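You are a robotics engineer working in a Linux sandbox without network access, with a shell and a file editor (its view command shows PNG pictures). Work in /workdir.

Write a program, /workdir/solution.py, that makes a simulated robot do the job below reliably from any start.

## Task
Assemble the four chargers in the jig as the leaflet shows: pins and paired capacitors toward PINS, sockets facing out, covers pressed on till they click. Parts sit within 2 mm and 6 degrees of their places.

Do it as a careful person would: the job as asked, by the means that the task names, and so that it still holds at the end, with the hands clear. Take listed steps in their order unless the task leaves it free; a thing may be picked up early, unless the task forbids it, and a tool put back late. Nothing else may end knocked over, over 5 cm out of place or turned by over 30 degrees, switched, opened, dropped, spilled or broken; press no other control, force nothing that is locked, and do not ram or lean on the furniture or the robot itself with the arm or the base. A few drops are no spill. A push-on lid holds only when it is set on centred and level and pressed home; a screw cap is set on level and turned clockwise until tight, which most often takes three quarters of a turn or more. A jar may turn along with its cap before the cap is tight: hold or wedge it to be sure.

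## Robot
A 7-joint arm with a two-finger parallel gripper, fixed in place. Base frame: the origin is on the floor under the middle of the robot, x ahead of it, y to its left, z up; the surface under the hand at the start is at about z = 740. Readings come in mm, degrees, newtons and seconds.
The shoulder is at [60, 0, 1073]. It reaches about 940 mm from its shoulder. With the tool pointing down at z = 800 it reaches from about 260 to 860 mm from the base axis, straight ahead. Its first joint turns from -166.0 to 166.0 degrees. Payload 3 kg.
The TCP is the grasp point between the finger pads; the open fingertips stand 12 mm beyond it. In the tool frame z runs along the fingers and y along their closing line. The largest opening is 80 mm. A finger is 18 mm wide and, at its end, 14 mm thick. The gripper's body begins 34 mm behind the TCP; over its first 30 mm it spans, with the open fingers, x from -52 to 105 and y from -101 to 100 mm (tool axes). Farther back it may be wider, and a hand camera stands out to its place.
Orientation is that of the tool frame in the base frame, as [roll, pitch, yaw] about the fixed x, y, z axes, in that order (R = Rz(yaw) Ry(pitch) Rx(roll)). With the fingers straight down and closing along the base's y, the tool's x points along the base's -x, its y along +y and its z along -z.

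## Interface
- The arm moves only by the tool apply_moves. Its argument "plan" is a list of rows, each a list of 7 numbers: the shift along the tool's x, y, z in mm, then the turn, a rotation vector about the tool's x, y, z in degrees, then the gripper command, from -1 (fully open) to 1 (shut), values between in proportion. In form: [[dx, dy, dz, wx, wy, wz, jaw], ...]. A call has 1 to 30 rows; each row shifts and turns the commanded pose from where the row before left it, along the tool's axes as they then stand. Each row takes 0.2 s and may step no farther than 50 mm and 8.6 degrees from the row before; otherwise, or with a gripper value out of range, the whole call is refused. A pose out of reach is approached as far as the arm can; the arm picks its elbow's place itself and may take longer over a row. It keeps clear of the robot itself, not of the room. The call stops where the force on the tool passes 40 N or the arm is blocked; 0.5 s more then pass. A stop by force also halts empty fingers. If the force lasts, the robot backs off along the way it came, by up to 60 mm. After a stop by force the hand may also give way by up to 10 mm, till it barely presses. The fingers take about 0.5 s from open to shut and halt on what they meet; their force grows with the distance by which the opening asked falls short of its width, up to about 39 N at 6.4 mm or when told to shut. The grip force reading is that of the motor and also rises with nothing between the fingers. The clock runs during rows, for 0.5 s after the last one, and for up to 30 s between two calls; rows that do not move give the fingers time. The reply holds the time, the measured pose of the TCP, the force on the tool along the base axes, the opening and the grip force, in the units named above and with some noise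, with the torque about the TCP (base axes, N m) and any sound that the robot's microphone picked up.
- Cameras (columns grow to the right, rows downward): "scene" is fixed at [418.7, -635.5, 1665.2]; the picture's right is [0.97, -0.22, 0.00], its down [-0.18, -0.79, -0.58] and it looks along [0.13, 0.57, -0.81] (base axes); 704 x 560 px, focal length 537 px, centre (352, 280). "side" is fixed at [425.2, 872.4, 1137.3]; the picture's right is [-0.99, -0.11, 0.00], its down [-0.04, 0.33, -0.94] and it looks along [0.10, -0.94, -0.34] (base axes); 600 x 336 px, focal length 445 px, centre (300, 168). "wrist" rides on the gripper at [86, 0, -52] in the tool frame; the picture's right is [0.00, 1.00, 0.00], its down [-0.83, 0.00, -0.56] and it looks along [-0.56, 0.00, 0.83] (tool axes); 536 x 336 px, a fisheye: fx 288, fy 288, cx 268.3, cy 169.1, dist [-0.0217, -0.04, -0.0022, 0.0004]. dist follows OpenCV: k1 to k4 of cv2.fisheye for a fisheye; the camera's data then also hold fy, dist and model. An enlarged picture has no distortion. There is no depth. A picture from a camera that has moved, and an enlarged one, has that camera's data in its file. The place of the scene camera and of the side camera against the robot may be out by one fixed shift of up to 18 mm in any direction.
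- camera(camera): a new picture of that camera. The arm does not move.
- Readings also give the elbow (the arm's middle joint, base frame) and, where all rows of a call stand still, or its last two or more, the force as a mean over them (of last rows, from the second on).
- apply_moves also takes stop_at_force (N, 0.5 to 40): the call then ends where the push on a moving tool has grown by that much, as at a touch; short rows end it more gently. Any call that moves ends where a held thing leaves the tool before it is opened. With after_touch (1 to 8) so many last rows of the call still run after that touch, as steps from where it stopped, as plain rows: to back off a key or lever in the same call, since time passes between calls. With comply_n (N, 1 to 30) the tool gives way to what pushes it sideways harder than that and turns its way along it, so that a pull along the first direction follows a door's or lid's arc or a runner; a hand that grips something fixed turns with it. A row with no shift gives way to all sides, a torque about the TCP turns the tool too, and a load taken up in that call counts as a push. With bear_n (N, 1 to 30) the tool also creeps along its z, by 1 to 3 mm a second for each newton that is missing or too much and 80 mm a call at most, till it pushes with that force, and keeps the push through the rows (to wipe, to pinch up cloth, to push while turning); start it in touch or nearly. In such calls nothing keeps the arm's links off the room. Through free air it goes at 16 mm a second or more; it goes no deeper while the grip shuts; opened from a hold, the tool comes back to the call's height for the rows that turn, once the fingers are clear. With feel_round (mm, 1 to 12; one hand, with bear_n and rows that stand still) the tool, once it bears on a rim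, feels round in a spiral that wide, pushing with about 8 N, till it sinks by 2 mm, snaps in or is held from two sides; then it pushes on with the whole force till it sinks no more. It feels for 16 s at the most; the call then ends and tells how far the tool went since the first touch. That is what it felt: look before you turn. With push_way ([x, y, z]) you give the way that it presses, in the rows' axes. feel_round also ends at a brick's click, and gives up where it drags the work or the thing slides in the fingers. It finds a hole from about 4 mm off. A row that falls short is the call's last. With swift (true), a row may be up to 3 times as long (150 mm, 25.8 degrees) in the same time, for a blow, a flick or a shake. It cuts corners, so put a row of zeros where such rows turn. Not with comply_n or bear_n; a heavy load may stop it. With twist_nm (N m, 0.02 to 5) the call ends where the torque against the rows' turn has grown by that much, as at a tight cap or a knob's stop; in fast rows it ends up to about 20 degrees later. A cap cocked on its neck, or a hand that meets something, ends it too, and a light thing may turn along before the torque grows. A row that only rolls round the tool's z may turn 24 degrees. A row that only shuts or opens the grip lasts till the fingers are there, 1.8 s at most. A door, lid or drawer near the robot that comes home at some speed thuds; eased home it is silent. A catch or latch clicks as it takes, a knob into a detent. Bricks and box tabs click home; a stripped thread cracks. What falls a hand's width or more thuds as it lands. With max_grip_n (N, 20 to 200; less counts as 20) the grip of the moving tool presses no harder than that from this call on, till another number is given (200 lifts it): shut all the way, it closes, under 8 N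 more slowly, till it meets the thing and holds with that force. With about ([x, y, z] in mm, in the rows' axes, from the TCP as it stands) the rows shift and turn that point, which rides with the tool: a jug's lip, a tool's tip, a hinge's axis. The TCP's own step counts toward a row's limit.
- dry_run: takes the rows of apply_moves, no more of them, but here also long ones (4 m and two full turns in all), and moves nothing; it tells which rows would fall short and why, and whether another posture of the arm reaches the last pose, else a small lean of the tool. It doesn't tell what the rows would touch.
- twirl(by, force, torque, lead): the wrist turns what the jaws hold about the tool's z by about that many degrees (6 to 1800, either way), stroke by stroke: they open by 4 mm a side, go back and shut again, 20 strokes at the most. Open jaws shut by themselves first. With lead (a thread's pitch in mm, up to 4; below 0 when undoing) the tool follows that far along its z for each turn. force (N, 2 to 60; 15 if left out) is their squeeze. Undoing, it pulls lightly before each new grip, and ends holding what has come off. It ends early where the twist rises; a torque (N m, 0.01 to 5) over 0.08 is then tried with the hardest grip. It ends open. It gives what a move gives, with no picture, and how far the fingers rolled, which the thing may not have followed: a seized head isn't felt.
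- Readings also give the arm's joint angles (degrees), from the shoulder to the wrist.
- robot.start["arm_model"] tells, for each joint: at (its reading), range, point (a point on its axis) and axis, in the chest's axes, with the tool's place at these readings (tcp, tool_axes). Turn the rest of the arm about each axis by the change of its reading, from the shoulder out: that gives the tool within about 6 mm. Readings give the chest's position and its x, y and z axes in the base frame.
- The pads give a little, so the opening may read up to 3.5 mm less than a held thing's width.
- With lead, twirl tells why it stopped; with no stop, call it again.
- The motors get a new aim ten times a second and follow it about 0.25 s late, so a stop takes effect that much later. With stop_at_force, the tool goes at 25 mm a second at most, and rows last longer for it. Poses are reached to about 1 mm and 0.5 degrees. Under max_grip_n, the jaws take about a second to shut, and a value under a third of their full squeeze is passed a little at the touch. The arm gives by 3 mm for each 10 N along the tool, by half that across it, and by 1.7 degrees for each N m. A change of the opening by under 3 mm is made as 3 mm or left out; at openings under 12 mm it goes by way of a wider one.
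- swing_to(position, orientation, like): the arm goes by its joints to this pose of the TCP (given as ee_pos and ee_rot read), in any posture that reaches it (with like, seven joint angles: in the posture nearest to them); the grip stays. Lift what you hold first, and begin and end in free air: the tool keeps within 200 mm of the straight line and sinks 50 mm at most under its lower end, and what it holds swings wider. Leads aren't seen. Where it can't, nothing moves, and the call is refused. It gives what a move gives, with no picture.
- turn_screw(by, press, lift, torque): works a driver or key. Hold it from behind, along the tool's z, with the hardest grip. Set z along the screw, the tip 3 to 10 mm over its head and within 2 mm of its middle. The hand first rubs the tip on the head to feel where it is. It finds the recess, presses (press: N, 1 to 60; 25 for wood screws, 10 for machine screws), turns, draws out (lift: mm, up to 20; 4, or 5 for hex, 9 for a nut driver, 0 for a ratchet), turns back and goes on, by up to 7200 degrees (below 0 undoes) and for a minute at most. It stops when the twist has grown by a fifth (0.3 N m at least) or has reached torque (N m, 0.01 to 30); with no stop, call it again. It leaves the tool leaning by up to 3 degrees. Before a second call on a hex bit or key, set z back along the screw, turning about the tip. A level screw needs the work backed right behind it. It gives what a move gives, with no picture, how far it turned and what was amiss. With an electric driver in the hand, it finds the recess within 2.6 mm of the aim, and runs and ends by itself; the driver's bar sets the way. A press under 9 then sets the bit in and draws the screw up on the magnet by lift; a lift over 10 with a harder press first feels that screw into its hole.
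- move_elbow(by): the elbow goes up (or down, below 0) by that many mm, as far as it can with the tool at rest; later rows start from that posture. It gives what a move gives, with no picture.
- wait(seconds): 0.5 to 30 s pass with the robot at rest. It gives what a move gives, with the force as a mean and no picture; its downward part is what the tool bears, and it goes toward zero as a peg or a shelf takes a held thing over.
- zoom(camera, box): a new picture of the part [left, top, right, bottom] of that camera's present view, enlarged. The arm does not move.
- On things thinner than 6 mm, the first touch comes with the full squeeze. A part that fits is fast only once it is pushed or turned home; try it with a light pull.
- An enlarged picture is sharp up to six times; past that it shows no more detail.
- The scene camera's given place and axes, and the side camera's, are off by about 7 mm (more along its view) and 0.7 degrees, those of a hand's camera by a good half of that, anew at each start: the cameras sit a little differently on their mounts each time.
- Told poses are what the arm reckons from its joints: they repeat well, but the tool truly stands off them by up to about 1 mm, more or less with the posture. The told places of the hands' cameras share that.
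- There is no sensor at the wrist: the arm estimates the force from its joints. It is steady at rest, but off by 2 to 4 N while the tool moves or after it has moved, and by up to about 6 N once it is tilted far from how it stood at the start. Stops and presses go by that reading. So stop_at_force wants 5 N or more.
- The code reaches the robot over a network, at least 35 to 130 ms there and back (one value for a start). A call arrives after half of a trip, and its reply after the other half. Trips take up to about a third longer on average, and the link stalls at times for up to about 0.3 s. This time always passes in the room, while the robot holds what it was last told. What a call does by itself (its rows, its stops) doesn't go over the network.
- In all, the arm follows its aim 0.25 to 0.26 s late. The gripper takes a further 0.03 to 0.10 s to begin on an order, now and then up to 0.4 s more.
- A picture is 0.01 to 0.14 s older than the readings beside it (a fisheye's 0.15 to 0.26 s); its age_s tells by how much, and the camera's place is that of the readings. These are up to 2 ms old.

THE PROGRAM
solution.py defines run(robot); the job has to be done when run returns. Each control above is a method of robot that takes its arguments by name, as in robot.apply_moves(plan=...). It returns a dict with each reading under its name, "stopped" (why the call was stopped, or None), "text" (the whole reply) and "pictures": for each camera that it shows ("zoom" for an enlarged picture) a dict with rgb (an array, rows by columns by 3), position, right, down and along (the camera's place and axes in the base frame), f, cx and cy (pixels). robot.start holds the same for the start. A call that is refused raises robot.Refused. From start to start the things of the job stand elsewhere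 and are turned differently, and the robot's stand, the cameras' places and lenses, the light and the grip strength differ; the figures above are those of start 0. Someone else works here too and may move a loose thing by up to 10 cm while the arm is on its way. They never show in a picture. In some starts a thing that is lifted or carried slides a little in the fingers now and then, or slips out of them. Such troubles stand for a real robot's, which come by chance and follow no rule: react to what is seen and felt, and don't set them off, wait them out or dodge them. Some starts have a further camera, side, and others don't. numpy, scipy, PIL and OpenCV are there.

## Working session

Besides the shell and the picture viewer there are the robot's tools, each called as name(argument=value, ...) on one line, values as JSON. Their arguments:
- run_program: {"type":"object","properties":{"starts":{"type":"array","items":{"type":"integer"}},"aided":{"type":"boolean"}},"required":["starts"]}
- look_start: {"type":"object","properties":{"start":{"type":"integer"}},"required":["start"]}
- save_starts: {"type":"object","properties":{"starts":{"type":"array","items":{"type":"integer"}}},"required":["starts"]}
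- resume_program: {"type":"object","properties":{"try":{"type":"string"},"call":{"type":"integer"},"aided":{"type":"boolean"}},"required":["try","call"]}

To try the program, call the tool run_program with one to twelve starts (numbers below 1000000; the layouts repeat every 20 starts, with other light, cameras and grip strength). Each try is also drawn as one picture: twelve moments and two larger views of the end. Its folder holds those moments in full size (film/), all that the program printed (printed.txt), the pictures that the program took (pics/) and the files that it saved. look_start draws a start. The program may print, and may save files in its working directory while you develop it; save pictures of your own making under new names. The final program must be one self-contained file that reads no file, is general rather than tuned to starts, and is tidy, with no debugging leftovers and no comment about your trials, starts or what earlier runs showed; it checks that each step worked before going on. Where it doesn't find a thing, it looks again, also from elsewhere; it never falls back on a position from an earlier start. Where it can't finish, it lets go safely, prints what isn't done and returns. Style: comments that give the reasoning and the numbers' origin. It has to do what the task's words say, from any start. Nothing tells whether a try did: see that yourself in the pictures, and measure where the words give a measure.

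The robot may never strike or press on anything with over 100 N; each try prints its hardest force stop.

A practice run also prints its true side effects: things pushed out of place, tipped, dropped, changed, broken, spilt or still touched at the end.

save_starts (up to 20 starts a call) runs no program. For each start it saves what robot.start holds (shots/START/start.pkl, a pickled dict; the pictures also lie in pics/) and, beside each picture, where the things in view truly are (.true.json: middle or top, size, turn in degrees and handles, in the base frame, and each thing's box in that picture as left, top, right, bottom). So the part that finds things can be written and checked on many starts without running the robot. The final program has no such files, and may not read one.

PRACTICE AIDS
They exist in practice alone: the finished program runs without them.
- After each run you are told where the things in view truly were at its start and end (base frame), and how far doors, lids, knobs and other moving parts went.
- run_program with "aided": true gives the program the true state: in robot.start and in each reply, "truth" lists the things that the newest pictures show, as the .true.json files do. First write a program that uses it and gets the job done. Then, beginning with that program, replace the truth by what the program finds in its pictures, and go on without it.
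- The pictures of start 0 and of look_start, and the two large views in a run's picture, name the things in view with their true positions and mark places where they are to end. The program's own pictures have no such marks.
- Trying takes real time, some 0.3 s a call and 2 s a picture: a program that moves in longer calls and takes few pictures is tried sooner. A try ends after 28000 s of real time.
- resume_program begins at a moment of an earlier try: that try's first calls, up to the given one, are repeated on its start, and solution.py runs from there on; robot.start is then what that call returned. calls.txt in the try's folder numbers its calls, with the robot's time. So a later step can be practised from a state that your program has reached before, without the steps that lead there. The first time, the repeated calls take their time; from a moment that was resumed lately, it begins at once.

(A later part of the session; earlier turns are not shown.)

```bash
cd /workdir/dev; ls; wc -l p[1-9]_*.py; cat build.sh; cat p7_plan.py
```

```text
__pycache__
build.sh
cache
dims.py
e1.py
e10.py
e11.py
e12.py
e13.py
e14.py
e15.py
e2.py
e3.py
e4.py
e5.py
e6.py
e7.py
e8.py
e9.py
ed.py
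ends.py
env.py
hv.py
hv2.py
lib.py
m0.npy
meas.py
mkres.py
mont.py
mount0.npy
old
p1_geom.py
p2_models.py
p3_fit.py
p4_arm.py
p5_calib.py
p6_survey.py
p7_plan.py
p8_hunt.py
p9_job.py
rep.sh
t1.py
t10.py
t11.py
t12.py
t13.py
t14.log
t14.py
t15.py
t16.py
t17.py
t18.py
t19.py
t2.py
t20.py
t21.py
t22.py
t23.py
t24.py
t25.py
t3.py
t4.py
t5.py
t6.py
t7.py
t8.py
t9.py
t_jig.py
t_parts.py
t_parts2.py
t_stats.py
tc.py
th.py
tp.py
tp_after.txt
tp_before.txt
tpr.py
tv.py
v025
v026
v029
v030
x1.py
x2.py
x3.py
x4.py
x5.py
x6.py
xh.py
xs.py
zdbg.py
zdrop.py
zflip.py
zres.py
   222 p1_geom.py
   189 p2_models.py
   180 p3_fit.py
   184 p4_arm.py
    44 p5_calib.py
   233 p6_survey.py
   345 p7_plan.py
   156 p8_hunt.py
   508 p9_job.py
  2061 total
#!/bin/bash
# usage: build.sh parts... ; concatenates into solution.py
cd /workdir/dev; cat "$@" > ../solution.py
# ---------------------------------------------------------------------------
# Room to move in, and grasps. Choices are weighed by prices; from 100 on a choice is out.
# ---------------------------------------------------------------------------

class Ground:
    """The heights of everything on the table, for telling how much room there is round a point."""

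    LEVELS = np.array([0.5, 4, 7, 10.5, 13, 15, 17, 19.5, 22, 24.5, 28, 32, 35, 40, 45, 50, 55, 60, 70, 80, 95,
                       110, 124, 150, 180, 220])

    def __init__(self, sheet, bodies, fixtures=0):
        self.sheet = sheet
        self.table = sheet.frame[2, 3]
        solids = [carry(frame, corners) for shape, frame in bodies for corners in shape.corners]
        heights = sheet.blank()
        for corners in sorted(solids, key=lambda c: c[:, 2].max()):
            paint(heights, [sheet.cells(corners)], corners[:, 2].max() - self.table)
        self.heights = heights = np.maximum(heights, fixtures)

        def distance(inside):
            return cv2.distanceTransform(inside.astype(np.uint8), cv2.DIST_L2, 5).clip(0, 200) * sheet.cell

        self.gaps = np.array([distance(heights <= level) - distance(heights > level) for level in self.LEVELS])

    def gap(self, points):
        """How far each point is, sideways, from anything that stands higher; below 0 inside it."""
        layer = np.searchsorted(self.LEVELS, points[..., 2] - self.table, "right") - 1
        cells = self.sheet.cells(points)
        gaps = ndimage.map_coordinates(self.gaps, [layer, cells[..., 1], cells[..., 0]], order=1, mode="nearest")
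        return np.where(layer < 0, -30, gaps)

    def crowding(self, tool, opening, shifts=np.zeros(3)):
        """A price for too little room, at this pose or for each shift of it along its own axes.

        The fingers feel their way, so 3 mm are enough round them; the rest of the hand wants 8 mm
        round it and 6 under it.
        """
        shifts = shifts[..., None, :]
        fingers_gap = self.gap(carry(tool, finger_points(opening) + shifts)).min(-1)
        hand_gap = self.gap(carry(raised(tool, -6), HAND + shifts)).min(-1)
        return np.interp(fingers_gap, (-6, 0, 1, 3), (100, 25, 8, 0)) + np.interp(hand_gap, (-3, 0, 8), (100, 25, 0))


def awkward(arm, ground, tool):
    """The arm's strain, and a price for its wrist coming down on things.

    The wrist is 120 mm thick, and on its left the forearm's end stands out by another 75 mm.
    """
    wrist = arm.wrist(tool)
    left = unit(np.cross(wrist - arm.shoulder, tool[:3, 2]))
    return arm.strain(tool) + np.interp(ground.gap(np.array([wrist, wrist + 75 * left]) - 65 * UP).min(), (30, 70), (100, 0))


Grasp = collections.namedtuple("Grasp", "price tool opening width")

RESTING = 12.0      # the price of setting a part down once more to take it anew
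SPARES = (7, 3.5)   # room between each open finger and the part: ample, or where space is short


def handle_grasp(handle, side, pitch):
    """The tool on a handle, in the part's frame: the pads' lowest corner over its middle."""
    tool = hand_pose((0, 0, 0), side, pitch)
    corner = carry(tool, (-9 * pitch / 25, 0, FINGERTIP))
    lowest = carry(tool, FINGERS)[:, 2].min()
    return pose((handle.x - corner[0], handle.y - corner[1], handle.tips - lowest)) @ tool


def pinches(part, tool):
    """Where the pads would hold a part firmly, for a tool that is shifted from this pose at its middle.

    Gives the shifts along the tool's axes, the widths held, and prices.
    """
    cell, kind = 1.5, part.kind
    frame = inv(tool) @ part.frame
    surface, clutter = carry(frame, kind.skin), carry(frame, kind.clutter)
    low, high = surface.min(0), surface.max(0)
    # A pad covers x from -9 to 9 and z from -9 to 12. A window of 15 x 17 cells is 1.5 mm larger all
    # round, and its core as much smaller: what the pad may meet, and what it is sure to meet.
    corner = low[::2] - (12, 22)
    size = ((high - low)[::2] / cell).astype(int) + 32
    # The fingertips go from 3 mm into the part on, but stop before it meets the hand, 46 mm behind them.
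    i, k = np.mgrid[0:size[0] - 28:2, 1:min(size[1] - 28, 26)].reshape(2, -1)

    def windows(points, side):
        relief = np.full(size, -99, np.float32)
        np.maximum.at(relief, tuple(((points[:, ::2] - corner) / cell).round().astype(int).T), side * points[:, 1])
        return sliding_window_view(relief, (15, 17))[i, k]

    def span(touching):
        return touching.argmax(1), touching.shape[1] - 1 - touching[:, ::-1].argmax(1)

    faces, spans, price = [], [], 0
    for side in (1, -1):
        around = windows(surface, side)
        core = around[:, 2:-2, 2:-2]
        face = core.max((1, 2))
        touch = core > face[:, None, None] - 1          # the pads give by 1 mm and more
        # A part that rises on beyond the core would meet the pad's edge with a slope, and be squeezed out.
        rise = np.maximum(around, windows(clutter, side)).max((1, 2)) - face
        price = (price + np.interp(rise, (0.3, 1.2, 2), (0, 3, 100))
                 + np.interp(touch.sum((1, 2)) * cell ** 2, (8, 15, 40, 80), (100, 6, 1.5, 0)))
        faces.append(face)
        spans.append(np.array([span(touch.any(2)), span(touch.any(1))]))
    width = faces[0] + faces[1]
    # Contacts that do not face each other turn the part, unless friction holds it: safe to 20 degrees.
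    offset = np.maximum(0, np.maximum(spans[0][:, 0] - spans[1][:, 1], spans[1][:, 0] - spans[0][:, 1]))
    skew = np.degrees(np.arctan2(np.hypot(*offset) * cell, width))
    shifts = np.column_stack([corner[0] + (i + 7) * cell, (faces[0] - faces[1]) / 2, corner[1] + (k + 7) * cell])
    lever = np.linalg.norm(((shifts + (0, 0, 6)) @ tool[:3, :3].T)[:, :2], axis=1)
    price += np.interp(skew, (0, 10, 20, 30), (0, 3, 12, 100)) + lever / 10
    # A grip on a thin wall could not be told from an empty one.
    good = (price < 40) & (width > 11) & (width < 70)
    return shifts[good], width[good], price[good]


SPHERE = cKDTree(directions(3))


@functools.lru_cache(maxsize=None)
def rests(kind):
    """For a part let go with each direction of SPHERE pointing up: which is up once it lies, and a price."""
    faces = ConvexHull(kind.hull - kind.skin.mean(0)).equations
    rest = SPHERE.data
    for _ in range(12):
        # It rolls onto the face that is under its middle, and on from there till it stays.
        rest = -faces[(rest @ faces[:, :3].T / faces[:, 3]).argmax(1), :3]
    # Each quarter turn from upright takes another pinch to undo. Where its weight lies is only known
    # roughly, so the worst of the 19 nearest directions counts, which are within 7 degrees.
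    wrong = (2 * RESTING * between(rest, UP) / 90)[SPHERE.query(SPHERE.data, 19)[1]].max(1)
    return rest, wrong + kind.shape.radius * np.interp(between(rest, SPHERE.data), (0, 30, 90), (0, 1 / 4, 1 / 3))


# How the hand can lean: at -24 degrees of pitch its camera nears the table, at 26 of roll its side.
ROLLS = (0, -6, 6, -12, 12, -18, 18, -26, 26)
LEANS = np.array([(pitch, roll) for pitch in range(-24, 97, 4) for roll in ROLLS if pitch < 50 or abs(roll) < 15])
LEAN_UPS = np.array([hand_pose((0, 0, 0), 0, *lean)[2, :3] for lean in LEANS])
FINGERS_LOW, HAND_LOW = [(points @ LEAN_UPS.T).min(0) for points in (FINGERS, HAND)]


def landings(kind, frame):
    """Prices of how a part at this pose in the tool comes to lie, if it is let go at each of LEANS."""
    return rests(kind)[1][SPHERE.query(LEAN_UPS @ frame[:3, :3])[1]] + abs(LEANS) @ (0.05, 0.2)


def layings(kind, frame, width, shifts=np.zeros(3)):
    """Prices of setting such a part down by each of LEANS; with shifts of the tool there is a row for each."""
    # Where the opened fingers or the hand reach lower than the part, it has that far to fall.
    lowest = np.minimum(FINGERS_LOW - np.multiply.outer(width / 2 + 4, abs(LEAN_UPS[:, 1])), HAND_LOW - 6)
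    fall = (carry(frame, kind.hull) @ LEAN_UPS.T).min(0) - (shifts @ LEAN_UPS.T + lowest)
    return landings(kind, frame) + np.interp(fall, (-1, 3, 12, 40), (0, 3, 20, 100))


@functools.lru_cache(maxsize=None)
def hand_turns():
    """Orientations of the hand to try for a pinch, with their prices, cheapest first."""
    ways = itertools.product(np.arange(0, 360, 7.5), range(-24, 49, 6), ROLLS)
    return sorted(((0.1 * abs(pitch) + 0.3 * abs(roll), hand_pose((0, 0, 0), heading, pitch, roll))
                   for heading, pitch, roll in ways), key=lambda way: way[0])


def squared(frame, place):
    """A level pose at this place whose y runs along the frame's."""
    return flat(*place, math.degrees(math.atan2(-frame[0, 1], frame[1, 1])))


def plan_grasp(arm, ground, part, extra, limit=100):
    """The cheapest grasp under the limit, or None; extra(tool) adds to the price.

    The part's handle comes first. Where the hand has no room or reach for that, or the part does not
    stand upright, any firm pinch will do from which it can be set down in a better way.
    """
    kind, handle = part.kind, part.kind.handle
    best = Grasp(limit, None, 0, 0)
    for side, pitch, spare in itertools.product((0, 180), range(-12, 13, 4), SPARES):
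        # Pitch leaves the pads flat on the part, but lifts one corner; 4.5 mm must stay in their grip.
        if handle.top - handle.tips >= 4.5 + abs(pitch) / 10:
            tool, opening = part.frame @ handle_grasp(handle, side, pitch), handle.width + 2 * spare
            price = (0.12 * abs(pitch) + (SPARES[0] - spare) / 2 + extra(tool) + awkward(arm, ground, tool)
                     + ground.crowding(tool, opening))
            if price < best.price:
                best = Grasp(price, tool, opening, handle.width)
    square = squared(part.frame, part.middle)
    inward = pose(0.7 * kind.shape.radius * unit((arm.shoulder - part.middle) * (1, 1, 0)))
    for cost, turned in hand_turns():
        if RESTING + cost >= best.price:
            break
        tool = square @ turned
        cost += RESTING + extra(tool)
        # Skip what no shift along the part could make good.
        least = cost + landings(kind, inv(tool) @ part.frame).min()
        if (least >= best.price or least + min(arm.strain(tool), arm.strain(inward @ tool)) >= best.price
                or ground.gap(carry(raised(tool, 15), HAND)).min() < -kind.shape.radius):
            continue
        shifts, widths, prices = pinches(part, tool)
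        prices += cost + layings(kind, inv(tool) @ part.frame, widths, shifts).min(1)
        for spare in SPARES:
            n = np.flatnonzero(prices < best.price)
            openings = np.minimum(widths[n] + 2 * spare + 2, 80)
            # The fingers want room on their way in, at the grip, and as they shut.
            totals = prices[n] + (SPARES[0] - spare) / 2 + np.max(
                [ground.crowding(backed(tool, by), gap, shifts[n]) for by, gap in ((15, openings), (0, openings), (0, widths[n]))], 0)
            for m in np.argsort(totals)[:8]:
                there = tool @ pose(shifts[n[m]])
                price = totals[m] + awkward(arm, ground, there) if totals[m] < best.price else best.price
                if price < best.price:
                    best = Grasp(price, there, openings[m], widths[n[m]])
    return best if best.tool is not None else None


def laid(held, lean, opening):
    """For setting a part down at the origin with this lean: the tool's pose, and the part's once it lies."""
    kind, tool = held.kind, hand_pose((0, 0, 0), 0, *lean)
    frame = tool @ held.frame
    foot = min(carry(frame, kind.hull), key=lambda point: point[2])
    # It rolls about its lowest point.
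    rest = rests(kind)[0][SPHERE.query(frame[2, :3])[1]]
    lying = pose(foot, turn(swing(frame[:3, :3] @ rest, UP))) @ pose(-foot) @ frame
    centre = carry(lying, kind.shape.middle) * (1, 1, 0)
    lowest = min(foot[2], carry(tool, finger_points(opening))[:, 2].min() - 1.5, carry(tool, HAND)[:, 2].min() - 7)
    return pose(-centre - lowest * UP) @ tool, pose(-centre - carry(lying, kind.hull)[:, 2].min() * UP) @ lying


def retakes(kind, lying):
    """Grasps by which a part that lies at the origin may be taken again."""
    if lying[2, 2] > 0.9:
        return [lying @ handle_grasp(kind.handle, side, 0) for side in (0, 180)]
    # One that is not yet upright is taken with the camera low on the side of its top, to be pitched up.
    tools = [squared(lying, 18 * UP) @ hand_pose((0, 0, 0), side, -18) for side in (0, 180)]
    return [tool for tool in tools if tool[:3, 0] @ lying[:3, 2] > -0.5]


def free_room(ground, top):
    """How far each cell is from the nearest thing or edge of the table."""
    return np.minimum(ground.gaps[0], cv2.distanceTransform(top.astype(np.uint8), cv2.DIST_L2, 5) * ground.sheet.cell)


def plan_place(arm, ground, top, held):
    """Where on the table to let go of the held part: the tool's pose, and the part's once it has settled.

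    There has to be room both for this grip and for the next one.
    """
    kind, sheet, opening = held.kind, ground.sheet, arm.width + 12
    room, spots = free_room(ground, top), []
    for row, column in np.argwhere(room[::8, ::8] > 0) * 8:
        spot = sheet.place((column, row))
        # 30 mm round the part let the fingers down; it is kept off the ends of the arm's reach.
        spots.append((np.interp(room[row, column] - kind.shape.radius, (-20, 0, 15, 30), (200, 60, 15, 0))
                      + np.interp(norm(spot[:2] - arm.shoulder[:2]), (280, 380, 660, 760), (100, 0, 0, 100))
                      + norm(spot[:2] - arm.tool[:2, 3]) / 100, spot))
    spots.sort(key=lambda spot: spot[0])
    prices, best, heading = layings(kind, held.frame, arm.width), (np.inf, None, None), arm.split(arm.tool)[5]
    # Few places suit a hand that is pitched far over, so the best of the gentler leans are tried as well.
    for lean in sorted({np.where(LEANS[:, 0] <= most, prices, np.inf).argmin() for most in (44, 80, 96)}, key=prices.take):
        tool, lying = laid(held, LEANS[lean], opening)
        again = retakes(kind, lying)
        for (cost, spot), yaw in itertools.product(spots[:600], range(0, 360, 20)):
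            price, place = prices[lean] + cost, flat(*spot, yaw)
            if price >= best[0]:
                break
            stops = place @ tool, place @ withdrawn(tool), place @ raised(tool, 30)
            price += max(awkward(arm, ground, stop) for stop in stops) + abs(arm.split(stops[0])[5] - heading) / 100
            if price < best[0]:
                price += max(ground.crowding(stop, opening) for stop in stops[:2])
                price += min(awkward(arm, ground, place @ r) + ground.crowding(place @ r, kind.handle.width + 14) for r in again)
            if price < best[0]:
                best = price, place @ tool, place @ lying
    return best[1:]


def pushes(arm, ground, top, part):
    """The likeliest ways to push a part to a better place: a price, the spot for a fingertip, and the shift."""
    room, surface = free_room(ground, top), carry(part.frame, part.kind.skin)
    ways = []
    for yaw, length in itertools.product(range(0, 360, 15), (55, 90)):
        way = flat(*part.middle[:2], 0, yaw)
        shift, end = length * way[:3, 0], carry(way, (length, 0, 0))
        # The part should meet nothing on its way, and end clear of other things and nearer to mid-reach.
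        swept = surface[::7] + 2 * UP + np.linspace(0.1, 1, 10)[:, None, None] * shift
        spare = ndimage.map_coordinates(room, ground.sheet.cells([end]).T[::-1], order=1)[0] - part.kind.shape.radius
        price = (500 * (ground.gap(swept) < -2).mean() + np.interp(spare, (-100, 15), (40, 0)) + length / 12
                 + abs(norm(end[:2] - arm.shoulder[:2]) - 520) / 8)
        local = carry(inv(way), surface)
        for aside, depth in itertools.product(range(-45, 46, 9), (10, 6)):
            # The finger comes down 12 mm behind the part; far off its middle it would turn it more than move it.
            lane = local[abs(local[:, 1] - aside) < 5]
            if len(lane):
                spot = carry(way, (lane[:, 0].min() - 12, aside, lane[:, 2].max() - depth))
                ways.append((price + abs(aside) / 6 + (10 - depth) / 2, spot, shift))
    return sorted(ways, key=lambda way: way[0])[:200]


def plan_push(arm, ground, top, part, extra):
    """For a part that no grasp will do for: the tool's pose behind it, its opening, and the shift; or None."""
    itself, best = Ground(ground.sheet, [part.body]), (np.inf, None)
    for cost, spot, shift in pushes(arm, ground, top, part):
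        # Either the shut fingers push or one of the open ones, which stands 47 mm out and so can reach farther.
        for pitch, finger, heading in itertools.product((0, 25, 45), (0, -47, 47), range(0, 360, 15)):
            price, opening = pitch / 10 + abs(finger) / 20, 80 * bool(finger)
            if cost + price >= best[0]:
                break
            # The lowest edge of a pitched fingertip is 9 mm off its middle.
            tool = hand_pose(spot, heading, pitch) @ pose((9 * bool(pitch), finger, -FINGERTIP))
            price += arm.strain(tool)
            if price < 100 and cost + price < best[0]:
                stops = [pose(share * shift) @ tool for share in (0, 0.25, 0.5, 0.75, 1)]
                price += (extra(tool) + itself.crowding(tool, opening) - arm.strain(tool)
                          + max(awkward(arm, ground, stop) + ground.crowding(stop, opening) for stop in stops))
            if price < 100 and cost + price < best[0]:
                best = cost + price, (tool, opening, shift)
    return best[1]


def plan_route(arm, ground, points, start, end):
    """Poses from over start to over end, for a hand whose outline is these points in the tool frame.

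    The way is as low as 12 mm of room allows, so that a part that slips has not far to fall; after
    a bump it is higher than the bins. Near tall things or at full stretch it leads by way of places
    nearer the robot, where the hand can turn.
    """
    def over(frame, height):
        return raised(frame, max(0, ground.table + height - carry(frame, points)[:, 2].min()))

    def drawn_in(frame, distance, lean, height):
        numbers = arm.split(frame)
        numbers[1] = min(numbers[1], distance)
        numbers[3:5] *= lean
        return over(arm.join(numbers), height)

    best = (np.inf, None)
    ways = itertools.product((140, 200) if arm.bumped else (33, 48, 62, 90, 140, 200), (900, 720, 640, 540), (1, 0))
    for cost, height, distance, lean in sorted((h / 15 + (900 - d) / 150 + 1 - l, h, d, l) for h, d, l in ways):
        if cost >= best[0]:
            break
        route = [over(start, height), drawn_in(start, distance, lean, height),
                 drawn_in(end, distance, lean, height), over(end, height)]
        poses = [p for a, b in zip(route, route[1:]) for p in arm.path(a, b, 15)]
        room = np.array([ground.gap(carry(raised(p, -12), points)).min() for p in poses])
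        cost += np.interp(room, (-20, 0, 12), (100, 10, 0)).sum() / 3
        # A way is not blamed for a strain that its ends have anyway.
        cost += max(awkward(arm, ground, p) for p in [start, end] + poses)
        if cost < best[0]:
            best = cost, route
    return best[1]
```

```bash
cd /workdir/dev; cat p9_job.py
```

```text
# ---------------------------------------------------------------------------
# The job
# ---------------------------------------------------------------------------

TABLE = 740.0       # about; a touch on the jig tells it exactly
SIDES = ((-90, 0), (0, 30), (0, -5), (90, 0), (180, 0))      # headings and pitches for looking all round a place
EMPTY = 5.0         # an opening under this holds nothing: no part is gripped by less than 11 mm


class Job:
    def __init__(self, robot):
        self.arm = Arm(robot)
        self.jig = self.survey = None
        self.surveys = self.searches = 0
        self.loose = []                             # the parts that lie about
        self.nests = [{} for _ in NESTS]            # the parts in each nest, by their roles
        self.held = None                            # the part in the fingers; its frame is in the tool's
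        self.last = None                            # the part last reached for or let go of
        self.fresh = None                           # a part that has just been measured from several sides
        self.lost = []                              # parts that are no longer where they last were
        self.shaken = set()                         # nests in which something may have been disturbed
        self.failed = []                            # grasps that went wrong in the present step
        self.unreachable = []                       # places where a part lay that no grasp would do for

    @property
    def table(self):
        return self.jig[2, 3] - PLATE

    def bodies(self, but=None):
        # What a shell holds goes along with it, should it leave its nest.
        seated = [part for nest in self.nests if "shell" in nest for part in nest.values()]
        return [(JIG, self.jig)] + [part.body for part in seated + self.loose if part is not but]

    def around(self, place, but=None):
        """The bodies near enough to hide part of a thing at this place."""
        return [(shape, frame) for shape, frame in self.bodies(but) if norm(frame[:2, 3] - place[:2]) < shape.radius + 80]

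    def ground(self, but=None):
        return Ground(self.survey.sheet, self.bodies(but), self.survey.fixtures)

    def due(self):
        """The kinds of part that are still to go in, each with its nest, in the leaflet's order."""
        return [(step[colour], nest) for step in STEPS for nest, colour in enumerate(COLOURS)
                if step[colour].role not in self.nests[nest]]

    def nests_at(self, place, margin):
        """The nests whose shell would be within this margin of a place."""
        x, y, _ = carry(inv(self.jig), place)
        return {nest for nest, middle in enumerate(NESTS) if abs(x) < 52 + margin and abs(y - middle) < 23 + margin}

    # Finding one's way about

    def find_jig(self):
        arm = self.arm
        ahead = arm.bearing(arm.tool[:3, 3])
        for aside in (0, 30, -30, 60, -60):
            arm.go(arm.lookout(ahead + aside, 440, TABLE + 380, 0, 20), opening=0, rest=2)
            score, jig = spot_jig(arm.zoom(30, 160, 506, 180), TABLE + PLATE)
            # The guides match at 0.9 where the jig is in full view; anything else stays under 0.6.
            if score < 0.6 or arm.strain(arm.viewing(jig[:3, 3], arm.bearing(jig[:3, 3]), 20, 330)) > 20:
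                continue
            arm.go(arm.viewing(jig[:3, 3], arm.bearing(jig[:3, 3]), 20, 330), rest=2)
            view = arm.look(box_round(JIG, jig, 30))
            jig = fit([view], JIG, spot_jig(view, TABLE + PLATE)[1], (2, 2, 2, 1e-4, 1e-4, 1), (), BLUE).frame
            views = []
            for heading, pitch in ((180, 0), (90, 0), (0, -10), (-80, 0), (0, 25)):
                arm.go(arm.viewing(jig[:3, 3], arm.bearing(jig[:3, 3]) + heading, pitch, 200), rest=2)
                views.append(arm.look(carry(jig, rect(-70, 80, -80, 80, 0))))
            jig, _, support = calibrate(views, reconcile(views, jig), 5)
            if support > 0.6:
                jig[2, 3] = self.touch_plate(jig)
                self.jig, arm.mount, _ = calibrate(views, jig, 1e-3)
                return
        raise Trouble("the jig was not found")

    def touch_plate(self, jig):
        """The plate's height, felt with shut fingers between nests 2 and 3."""
        arm = self.arm
        on_plate = hand_pose(jig[:3, 3] + (0, 0, FINGERTIP), yaw_of(jig))
        arm.go(raised(on_plate, 60), raised(on_plate, 20), rest=1)
        arm.go(raised(on_plate, 6), step=5, rest=1)
        # Pictures give the height to 2 mm. A tool that stays 1.5 mm behind its aim presses with 4 N.
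        depth = 2
        for _ in range(6):
            if arm.move(raised(on_plate, -depth), step=1, rest=2):
                if arm.tool[2, 3] > arm.aim[2, 3] + 1.5:
                    break
                depth += 2
        height = arm.tool[2, 3] - FINGERTIP
        arm.go(raised(on_plate, 200))
        return height

    def look_round(self):
        """Finds the parts that are still to go in, from three arcs of views 300 mm over the table."""
        arm, views = self.arm, []
        # A new look is taken from other places than the last.
        ahead = arm.bearing(self.jig[:3, 3]) + (0, 6, -6)[self.surveys % 3]
        self.surveys += 1
        if self.survey:
            self.travel(arm.lookout(ahead - 51, 380, self.table + 300, 0, 20))
        for distance, heading, pitch, bearings in ((380, 0, 20, (-51, -17, 17, 51)), (620, 0, 15, (39, 13, -13, -39)),
                                                   (830, 180, 10, (-40, -20, 0, 20, 40))):
            for bearing in bearings:
                arm.go(arm.lookout(ahead + bearing, distance, self.table + 300, heading, pitch), step=50, opening=0, rest=2)
                views += [arm.zoom(14, 140, 288, 150), arm.zoom(248, 140, 522, 150)]
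        self.survey = Survey(views, self.jig, [kind for kind, _ in self.due()])
        self.loose = list(self.survey.parts)

    def look_at(self, spot, sides, reach):
        """Close views of all within reach of a spot, from those sides (heading, pitch) that have room for the hand."""
        arm, ground, views = self.arm, self.ground(), []
        for heading, pitch in sides:
            ways = [arm.viewing(spot, arm.bearing(spot) + share * heading, pitch + more, distance)
                    for share in (1, 0.7, 0.4) for distance in (220, 280) for more in (0, 20)]
            for tool in ways:
                if awkward(arm, ground, tool) + ground.crowding(raised(tool, -25), 0) < 4:
                    # A side that the arm does not get to after all is left out.
                    with contextlib.suppress(Trouble):
                        self.travel(tool, 0)
                        views.append(arm.look(spot + rect(-reach, reach, -reach, reach, 0)))
                    break
        return views

    def search(self, kind, place):
        """Looks from five sides for a part near this place, in any posture. Tells whether it was found."""
        spot, aside = np.r_[place[:2], self.table + 10], (0, 20, -20)[self.searches % 3]
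        self.searches += 1
        views = self.look_at(spot, [(aside + heading, pitch) for heading, pitch in SIDES], 100)
        seats = {nest: self.seat(kind, nest) for other, nest in self.due() if other is kind}
        frame = hunt(views, kind, spot, self.survey.sheet, self.bodies(), seats.values()) if len(views) > 1 else None
        if frame is None:
            return False
        part = Part(kind, frame)
        self.shaken |= self.nests_at(part.middle, kind.shape.radius)
        # It may have dropped into its place. That will not do for a cover, which has to be pressed home.
        for nest, seat in seats.items():
            if kind.role != "cover" and self.seated(part, nest):
                self.nests[nest][kind.role] = Part(kind, seat)
                return True
        self.fresh = part
        self.loose.append(part)
        self.survey.explain(part)
        return True

    def search_everywhere(self, kind):
        """Surveys the table anew. While parts of this kind are short, it searches odd things on it, then the jig."""
        self.look_round()
        for place in [*self.survey.strays(kind)[:3], *carry(self.jig, [(0, 90, 0), (0, -90, 0)])]:
            if sum(part.kind is kind for part in self.loose) < sum(other is kind for other, _ in self.due()):
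                self.search(kind, place)

    def travel(self, target, opening=None):
        """Lifts the hand, takes it over the target by the lowest clear way, and lowers it there."""
        arm, ground = self.arm, self.ground()
        opening = arm.opening if opening is None else opening
        points = np.vstack([HAND, finger_points(arm.width if self.held else max(opening, arm.width))])
        if self.held:
            surface = self.held.kind.skin
            points = np.vstack([points, carry(self.held.frame, surface[::len(surface) // 200])])
        lift, *rest = plan_route(arm, ground, points, arm.aim, target)
        if lift[2, 3] > arm.aim[2, 3] + 1:
            arm.go(lift, step=15)
        step = 30 if self.held else 50
        if rest[-1][2, 3] > target[2, 3] + 1 and ground.gap(carry(raised(target, -10), HAND)).min() < 15:
            # So near a bin or the leaflet, the hand comes down ready to stop at a touch.
            arm.go(*rest, step=step, opening=opening, rest=2)
            arm.go(target, step=5, rest=2, stop_at_force=12)
        else:
            # A pose given twice is a pause, which keeps the arm from cutting that corner.
            arm.go(*rest, rest[-1], target, step=step, opening=opening, rest=2)

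    # Picking up and setting down

    def inspect(self, part):
        """Takes a close look at a part on the table; tells whether it is there, and corrects its pose."""
        view = self.arm.look(box_round(*part.body, 12))
        match = fit([view], *part.body, (2.5, 2.5, 0.5, 0.01, 0.01, 3), self.around(part.middle, part), BLUE,
                    pose(part.middle))
        if match.support > SEEN:
            part.frame = right_way_round(part.kind, [view], match.frame)
        return match.support > SEEN

    def reluctance(self, tool, keep=0.0):
        """A price for repeating what has failed; keep: that of turning the hand from how it stands."""
        turning = apart(self.arm.tool, tool)
        return turning / 200 + keep * min(1, turning / 5) + sum(max(0, 12 - apart(f, tool) / 3) for f in self.failed)

    def plan(self, part, keep=0.0, limit=100):
        return plan_grasp(self.arm, self.ground(part), part, functools.partial(self.reluctance, keep=keep), limit)

    def push(self, part):
        """Pushes a part toward a better place with a finger, if that can be done."""
        arm = self.arm
        way = plan_push(arm, self.ground(part), self.survey.top, part, self.reluctance)
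        if way:
            tool, opening, shift = way
            self.failed.append(tool)
            self.shaken |= self.nests_at(part.middle, 60)
            self.travel(raised(tool, 25), opening)
            if arm.move(tool, step=5, rest=1, stop_at_force=9):
                arm.move(pose(shift) @ tool, step=5, rest=1, stop_at_force=12)
                part.frame = pose(0.6 * shift) @ part.frame

    def easiest(self, kind):
        """The part of this kind to take next: one that has just been in hand or found, or else the handiest."""
        def price(part):
            if any(norm(part.middle - place) < 20 for place in self.unreachable):
                return 100
            if part is self.fresh or part is self.last:
                return -1
            grasp = self.plan(part, limit=RESTING)
            return grasp.price if grasp else RESTING

        parts = [part for part in self.loose if part.kind is kind]
        if not parts:
            raise Trouble("no %s can be seen" % kind.name)
        return min(parts, key=price)

    def pick_up(self, part):
        arm, looked = self.arm, None
        sure, self.last, self.fresh = part is self.fresh, part, None
        for _ in range(4):
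            grasp = self.plan(part, 0 if looked is None else 6)
            if grasp is None:
                self.unreachable.append(part.middle)
                self.push(part)
                raise Trouble("the %s could not be gripped where it lay" % part.kind.name)
            if looked is not None and norm((inv(looked) @ grasp.tool)[:3, 3]) < 12 and apart(looked, grasp.tool) < 10:
                break
            looked = grasp.tool
            self.failed.append(looked)
            self.travel(backed(looked, 45), grasp.opening)
            self.failed.pop()
            if sure:
                break
            if not self.inspect(part):
                raise Trouble("the %s is not where it was" % part.kind.name)
        self.failed.append(grasp.tool)
        self.shaken |= self.nests_at(grasp.tool[:3, 3], 40)
        arm.opening = grasp.opening
        aim = arm.steer(grasp.tool, backed, (32, 22))
        if not arm.move(aim, step=5, rest=1, stop_at_force=9) and (inv(arm.tool) @ grasp.tool)[2, 3] > 2:
            raise Trouble("the fingers met something on the way to the %s" % part.kind.name)
        arm.set_opening(0)
        if not EMPTY < arm.width < grasp.opening - 3:
            arm.set_opening(grasp.opening)          # they may still have caught a corner of it
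            raise Trouble("the fingers missed the %s" % part.kind.name)
        self.loose.remove(part)
        # Shutting centres the part between the pads and turns it square to them.
        self.held = Part(part.kind, pose((inv(arm.tool) @ grasp.tool)[:3, 3] * (1, 0, 1)) @ inv(grasp.tool) @ part.frame)
        if part.kind.handle is BY_ENDS and grasp.width == BY_ENDS.width and arm.width > 37:
            # That is the width across a block's tabs, which are only up here if it lies upside down.
            self.held.frame = self.held.frame @ part.kind.half_turn(0)
        arm.go(raised(arm.aim, 12), step=6)
        self.check_hold()
        self.failed.pop()

    def check_hold(self):
        if self.arm.width < EMPTY:
            raise Trouble("the %s slipped out of the fingers" % self.held.kind.name)

    def let_go(self, frame, spare):
        """Opens by spare and draws back, leaving the held part at about this pose."""
        arm = self.arm
        self.last, self.held = Part(self.held.kind, frame), None
        arm.set_opening(min(80, arm.width + spare))
        arm.go(withdrawn(arm.aim), step=15, rest=2)
        return self.last

    def set_down(self):
        """Lays the held part on a bare place where it can be taken in a better way."""
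        arm = self.arm
        tool, lying = plan_place(arm, self.ground(), self.survey.top, self.held)
        self.travel(raised(tool, 30))
        arm.move(raised(tool, -2), step=5, rest=1, stop_at_force=7)
        topples = apart(arm.tool @ self.held.frame, lying) > 30
        self.loose.append(self.let_go(lying, 12))
        if topples or lying[2, 2] < 0.9:
            # How it has come to lie cannot be told from one side.
            self.lose_last()
            self.find_lost()

    # Putting in

    def seat(self, kind, nest):
        """Where a part of this kind belongs."""
        shell = self.nests[nest].get("shell")
        return (shell.frame if shell else self.jig @ flat(0, NESTS[nest], 0)) @ kind.seat

    def seated(self, part, nest):
        """Whether a part is down in its place and level; guides, ribs and slots then hold it within 1 mm."""
        off = inv(self.seat(part.kind, nest)) @ part.frame
        turned = min(apart(off, flat(0, 0, 0, yaw)) for yaw in (0, 180 * part.kind.either_way))
        return norm(off[:2, 3]) < 2 and abs(off[2, 3]) < 1.4 and turned < 4

    def shows_seated(self, views, part, nest, wary=False):
        match = fit(views, *part.body, (1, 1, 0.7, 1, 1, 1), self.around(part.middle, part), wary=wary)
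        return match.support > SEEN and self.seated(Part(part.kind, match.frame), nest)

    def fit_for_seating(self):
        """Whether the part can go in as it is held: by its handle, with the fingertips over the shell's rim."""
        kind, tool = self.held.kind, inv(self.held.frame)
        tips = carry(tool, finger_points(self.arm.width))[:, 2].min()
        lowest = {"shell": 0.5, "cover": 0.5}.get(kind.role, DEPTH - 1.2)
        # The pads give, so the opening reads up to 3.5 mm less than the width held.
        return (-4 < self.arm.width - kind.handle.width < 2.5 and tips > lowest and abs(tool[0, 3] - kind.handle.x) < 12
                and tool[2, 2] < -math.cos(math.radians(18)) and abs(tool[1, 1]) > math.cos(math.radians(5)))

    def line_up(self, nest, spread):
        """Looks at the held part over its nest, and gives the tool's pose at which the part is home.

        spread: how far the part may have slid, in the tool's axes.
        """
        arm, kind = self.arm, self.held.kind
        self.check_hold()
        view = arm.look(np.vstack([box_round(kind.shape, arm.tool @ self.held.frame, 6),
                                   box_round(kind.shape, self.seat(kind, nest), 10)]))
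        match = fit([view], kind.shape, arm.tool @ self.held.frame, spread, pivot=arm.tool)
        if match.support < SEEN:
            raise Trouble("the %s does not show in the fingers" % kind.name)
        frame = right_way_round(kind, [view], match.frame)
        self.held.frame = inv(arm.tool) @ frame
        error, shell = self.align(view, (kind.shape, frame)), self.nests[nest].get("shell")
        if shell:
            others = self.around(shell.middle, shell) + [(kind.shape, inv(error) @ frame)]
            match = fit([view], *shell.body, (0.5, 0.5, 0.2, 0.01, 0.01, 0.4), others)
            if match.support < SEEN:
                raise Trouble("the shell does not show in its nest")
            shell.frame = match.frame
        return error @ self.seat(kind, nest) @ inv(self.held.frame)

    def align(self, view, body):
        """Corrects a view by the jig, which body partly hides in it, and gives how far off it had the jig.

        Parts are measured against the jig in the same picture, so the errors of arm and camera cancel.
        """
        jig = fit([view], JIG, self.jig, (1, 1, 0.5, 0.01, 0.01, 0.3), self.around(body[1][:3, 3])[1:] + [body], BLUE)
        error = jig.frame @ inv(self.jig) if jig.support > SEEN else np.eye(4)
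        view.frame = inv(error) @ view.frame
        return error

    def put_in(self, nest):
        """Seats the held part and tells so, unless it turns out to be held in a way that will not do."""
        arm, kind = self.arm, self.held.kind
        if kind.either_way and self.held.frame[0, 0] > 0:
            self.held.frame = self.held.frame @ flat(0, 0, 0, 180)
        home, arm.sounds = self.seat(kind, nest) @ inv(self.held.frame), ""
        for attempt in range(3):
            for _ in range(3):
                self.travel(raised(home, kind.entry + 22))
                before, home = home, self.line_up(nest, (2.5, 0.6, 2.5, 0.5, 4, 1))
                if apart(before, home) < 30:
                    break
            if not self.fit_for_seating():
                return False
            arm.go(raised(home, kind.entry + 7), step=15, rest=2)
            home = self.line_up(nest, (1, 0.5, 1, 0.5, 1.5, 0.7))
            aim = arm.steer(home, raised, kind.entry + np.array((5.5, 4, 2.5, 1.2)))
            if self.lower(home, aim, feel=attempt > 0) and (kind.role != "cover" or self.press(aim)):
                return True
            arm.go(raised(arm.aim, kind.entry + 12), step=5)
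        raise Trouble("the %s does not go in" % kind.name)

    def lower(self, home, aim, feel):
        """Lowers the part into its place by small steps, and tells whether it went all the way."""
        arm, kind = self.arm, self.held.kind
        for height in (kind.entry - 2, kind.entry - 4.5, 2 if kind.role == "cover" else -1.2):
            arm.move(raised(aim, height), step=1.5, rest=1, stop_at_force=14)
            self.check_hold()
            # The arm gives by 0.4 mm a newton, so a tool that stays behind its aim rests on something.
            if arm.tool[2, 3] - home[2, 3] > max(height, 0) + 1.6:
                if not feel:
                    return False
                arm.move(rest=2, bear_n=10, feel_round=3)
                arm.aim = arm.tool
                return arm.tool[2, 3] - home[2, 3] < (3 if kind.role == "cover" else 1.2)
        return True

    def press(self, aim):
        """Presses a cover till it clicks: that takes 22 N, or an aim 9 mm too deep; the arm stops at 40 N."""
        arm = self.arm
        for depth in (10.5, 13):
            if "snap" not in arm.sounds:
                arm.move(raised(aim, -depth), step=1.5, rest=2)
        return "snap" in arm.sounds

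    def release(self, nest):
        """Takes the load off, lets go, and looks whether the part sits as it should; a cover has clicked."""
        arm, kind = self.arm, self.held.kind
        # On a board, one finger opens across the shell's wall, so it is first lifted 1 mm clear of that.
        rise = 1.0 if kind.role == "board" else -0.3
        arm.move(pose((*arm.aim[:2, 3], arm.tool[2, 3] + rise), arm.aim[:3, :3]), step=4, rest=1)
        part = self.let_go(self.seat(kind, nest), 8)
        if kind.role != "cover":
            view = arm.look(box_round(kind.shape, part.frame, 25))
            self.align(view, part.body)
            if not self.shows_seated([view], part, nest):
                raise Trouble("the %s does not sit in its place" % kind.name)
        self.nests[nest][kind.role] = part
        self.last = None

    def add(self, kind, nest):
        """Fetches a part of this kind and seats it, by way of the table where the first grip will not do."""
        if not any(part.kind is kind for part in self.loose):
            self.search_everywhere(kind)
        for _ in range(5):
            if kind.role in self.nests[nest]:
                return
            self.pick_up(self.easiest(kind))
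            if self.fit_for_seating() and self.put_in(nest):
                return self.release(nest)
            self.set_down()
        raise Trouble("no good grip on the %s was found" % kind.name)

    # When something has gone wrong

    def free_hand(self):
        """Leaves the hand empty and clear, and notes where the part that it had may be."""
        arm = self.arm
        if self.held:
            # The arm runs on for a third of a second after a slip, so the part lies a little way back.
            back = (arm.came_from - arm.tool)[:3, 3]
            fallen = Part(self.held.kind, pose(unit(back) * min(30, norm(back))) @ arm.tool @ self.held.frame)
            arm.move(rest=4)                # fingers that have lost their part need a moment to shut
            if arm.width > EMPTY:
                arm.move(raised(arm.aim, 15), step=5, rest=1)
                return self.set_down()
            self.last, self.held = fallen, None
        arm.move(raised(arm.aim, 40), step=10, rest=1)

    def lose_last(self):
        """Stops relying on where the part last dealt with lies."""
        if self.last:
            self.loose = [part for part in self.loose if part is not self.last]
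            self.lost.append(self.last)
            self.last = None

    def find_lost(self):
        while self.lost:
            part = self.lost.pop()
            if not self.search(part.kind, part.middle):
                self.search_everywhere(part.kind)

    def review(self, nest):
        """Looks whether a nest still holds its parts, and takes the first that is amiss for lost."""
        parts = self.nests[nest]
        views = self.look_at(parts["shell"].middle, SIDES[:4], 80)
        for view in views:
            self.align(view, parts["shell"].body)
        for role, part in parts.items():
            if views and not self.shows_seated(views, part, nest, wary=True):
                print("Nest %d: the %s has left its place." % (nest + 1, part.kind.name))
                return self.lost.append(parts.pop(role))
        self.shaken.remove(nest)

    def put_right(self):
        """Finds what is lost, and reviews each open charger that was shaken, once nothing lies on it."""
        self.find_lost()
        for nest in sorted(self.shaken):
            clear = not any(nest in self.nests_at(part.middle, 15) for part in self.loose)
            if clear and "shell" in self.nests[nest] and "cover" not in self.nests[nest]:
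                self.review(nest)
                self.find_lost()

    def work(self):
        self.find_jig()
        self.look_round()
        failures, step, upset = collections.Counter(), None, False
        # The job has 20 steps; the other rounds are for those that have to be done again.
        for _ in range(80):
            try:
                if upset:
                    self.free_hand()
                    self.lose_last()
                self.put_right()
                # After eight failures at one step its nest is left as it is, and the others go on.
                given_up = [nest for kind, nest in self.due() if failures[kind, nest] >= 8]
                step, upset = next(((kind, nest) for kind, nest in self.due() if nest not in given_up), None), False
                if step is None:
                    return
                self.add(*step)
                self.failed, self.arm.bumped = [], False
            except (Trouble, self.arm.robot.Refused) as trouble:
                print("Setback: %s." % trouble)
                failures[step] += 1
                self.shaken |= self.nests_at(self.arm.tool[:3, 3], 40)
                upset = True

    def finish(self):
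        """Lets go of whatever is still held, on the table if it can, and lifts the hand clear."""
        arm = self.arm
        with contextlib.suppress(Trouble, arm.robot.Refused):
            self.free_hand()
        arm.set_opening(80)
        arm.move(raised(arm.aim, 100))
        for nest in range(len(NESTS)):
            lacking = ", ".join(kind.name for kind, other in self.due() if other == nest)
            print("Nest %d: %s." % (nest + 1, "not done, it lacks " + lacking if lacking else "assembled"))


def run(robot):
    job = Job(robot)
    try:
        job.work()
    except (Trouble, robot.Refused) as trouble:
        print("Giving up: %s." % trouble)
    finally:
        job.finish()
```

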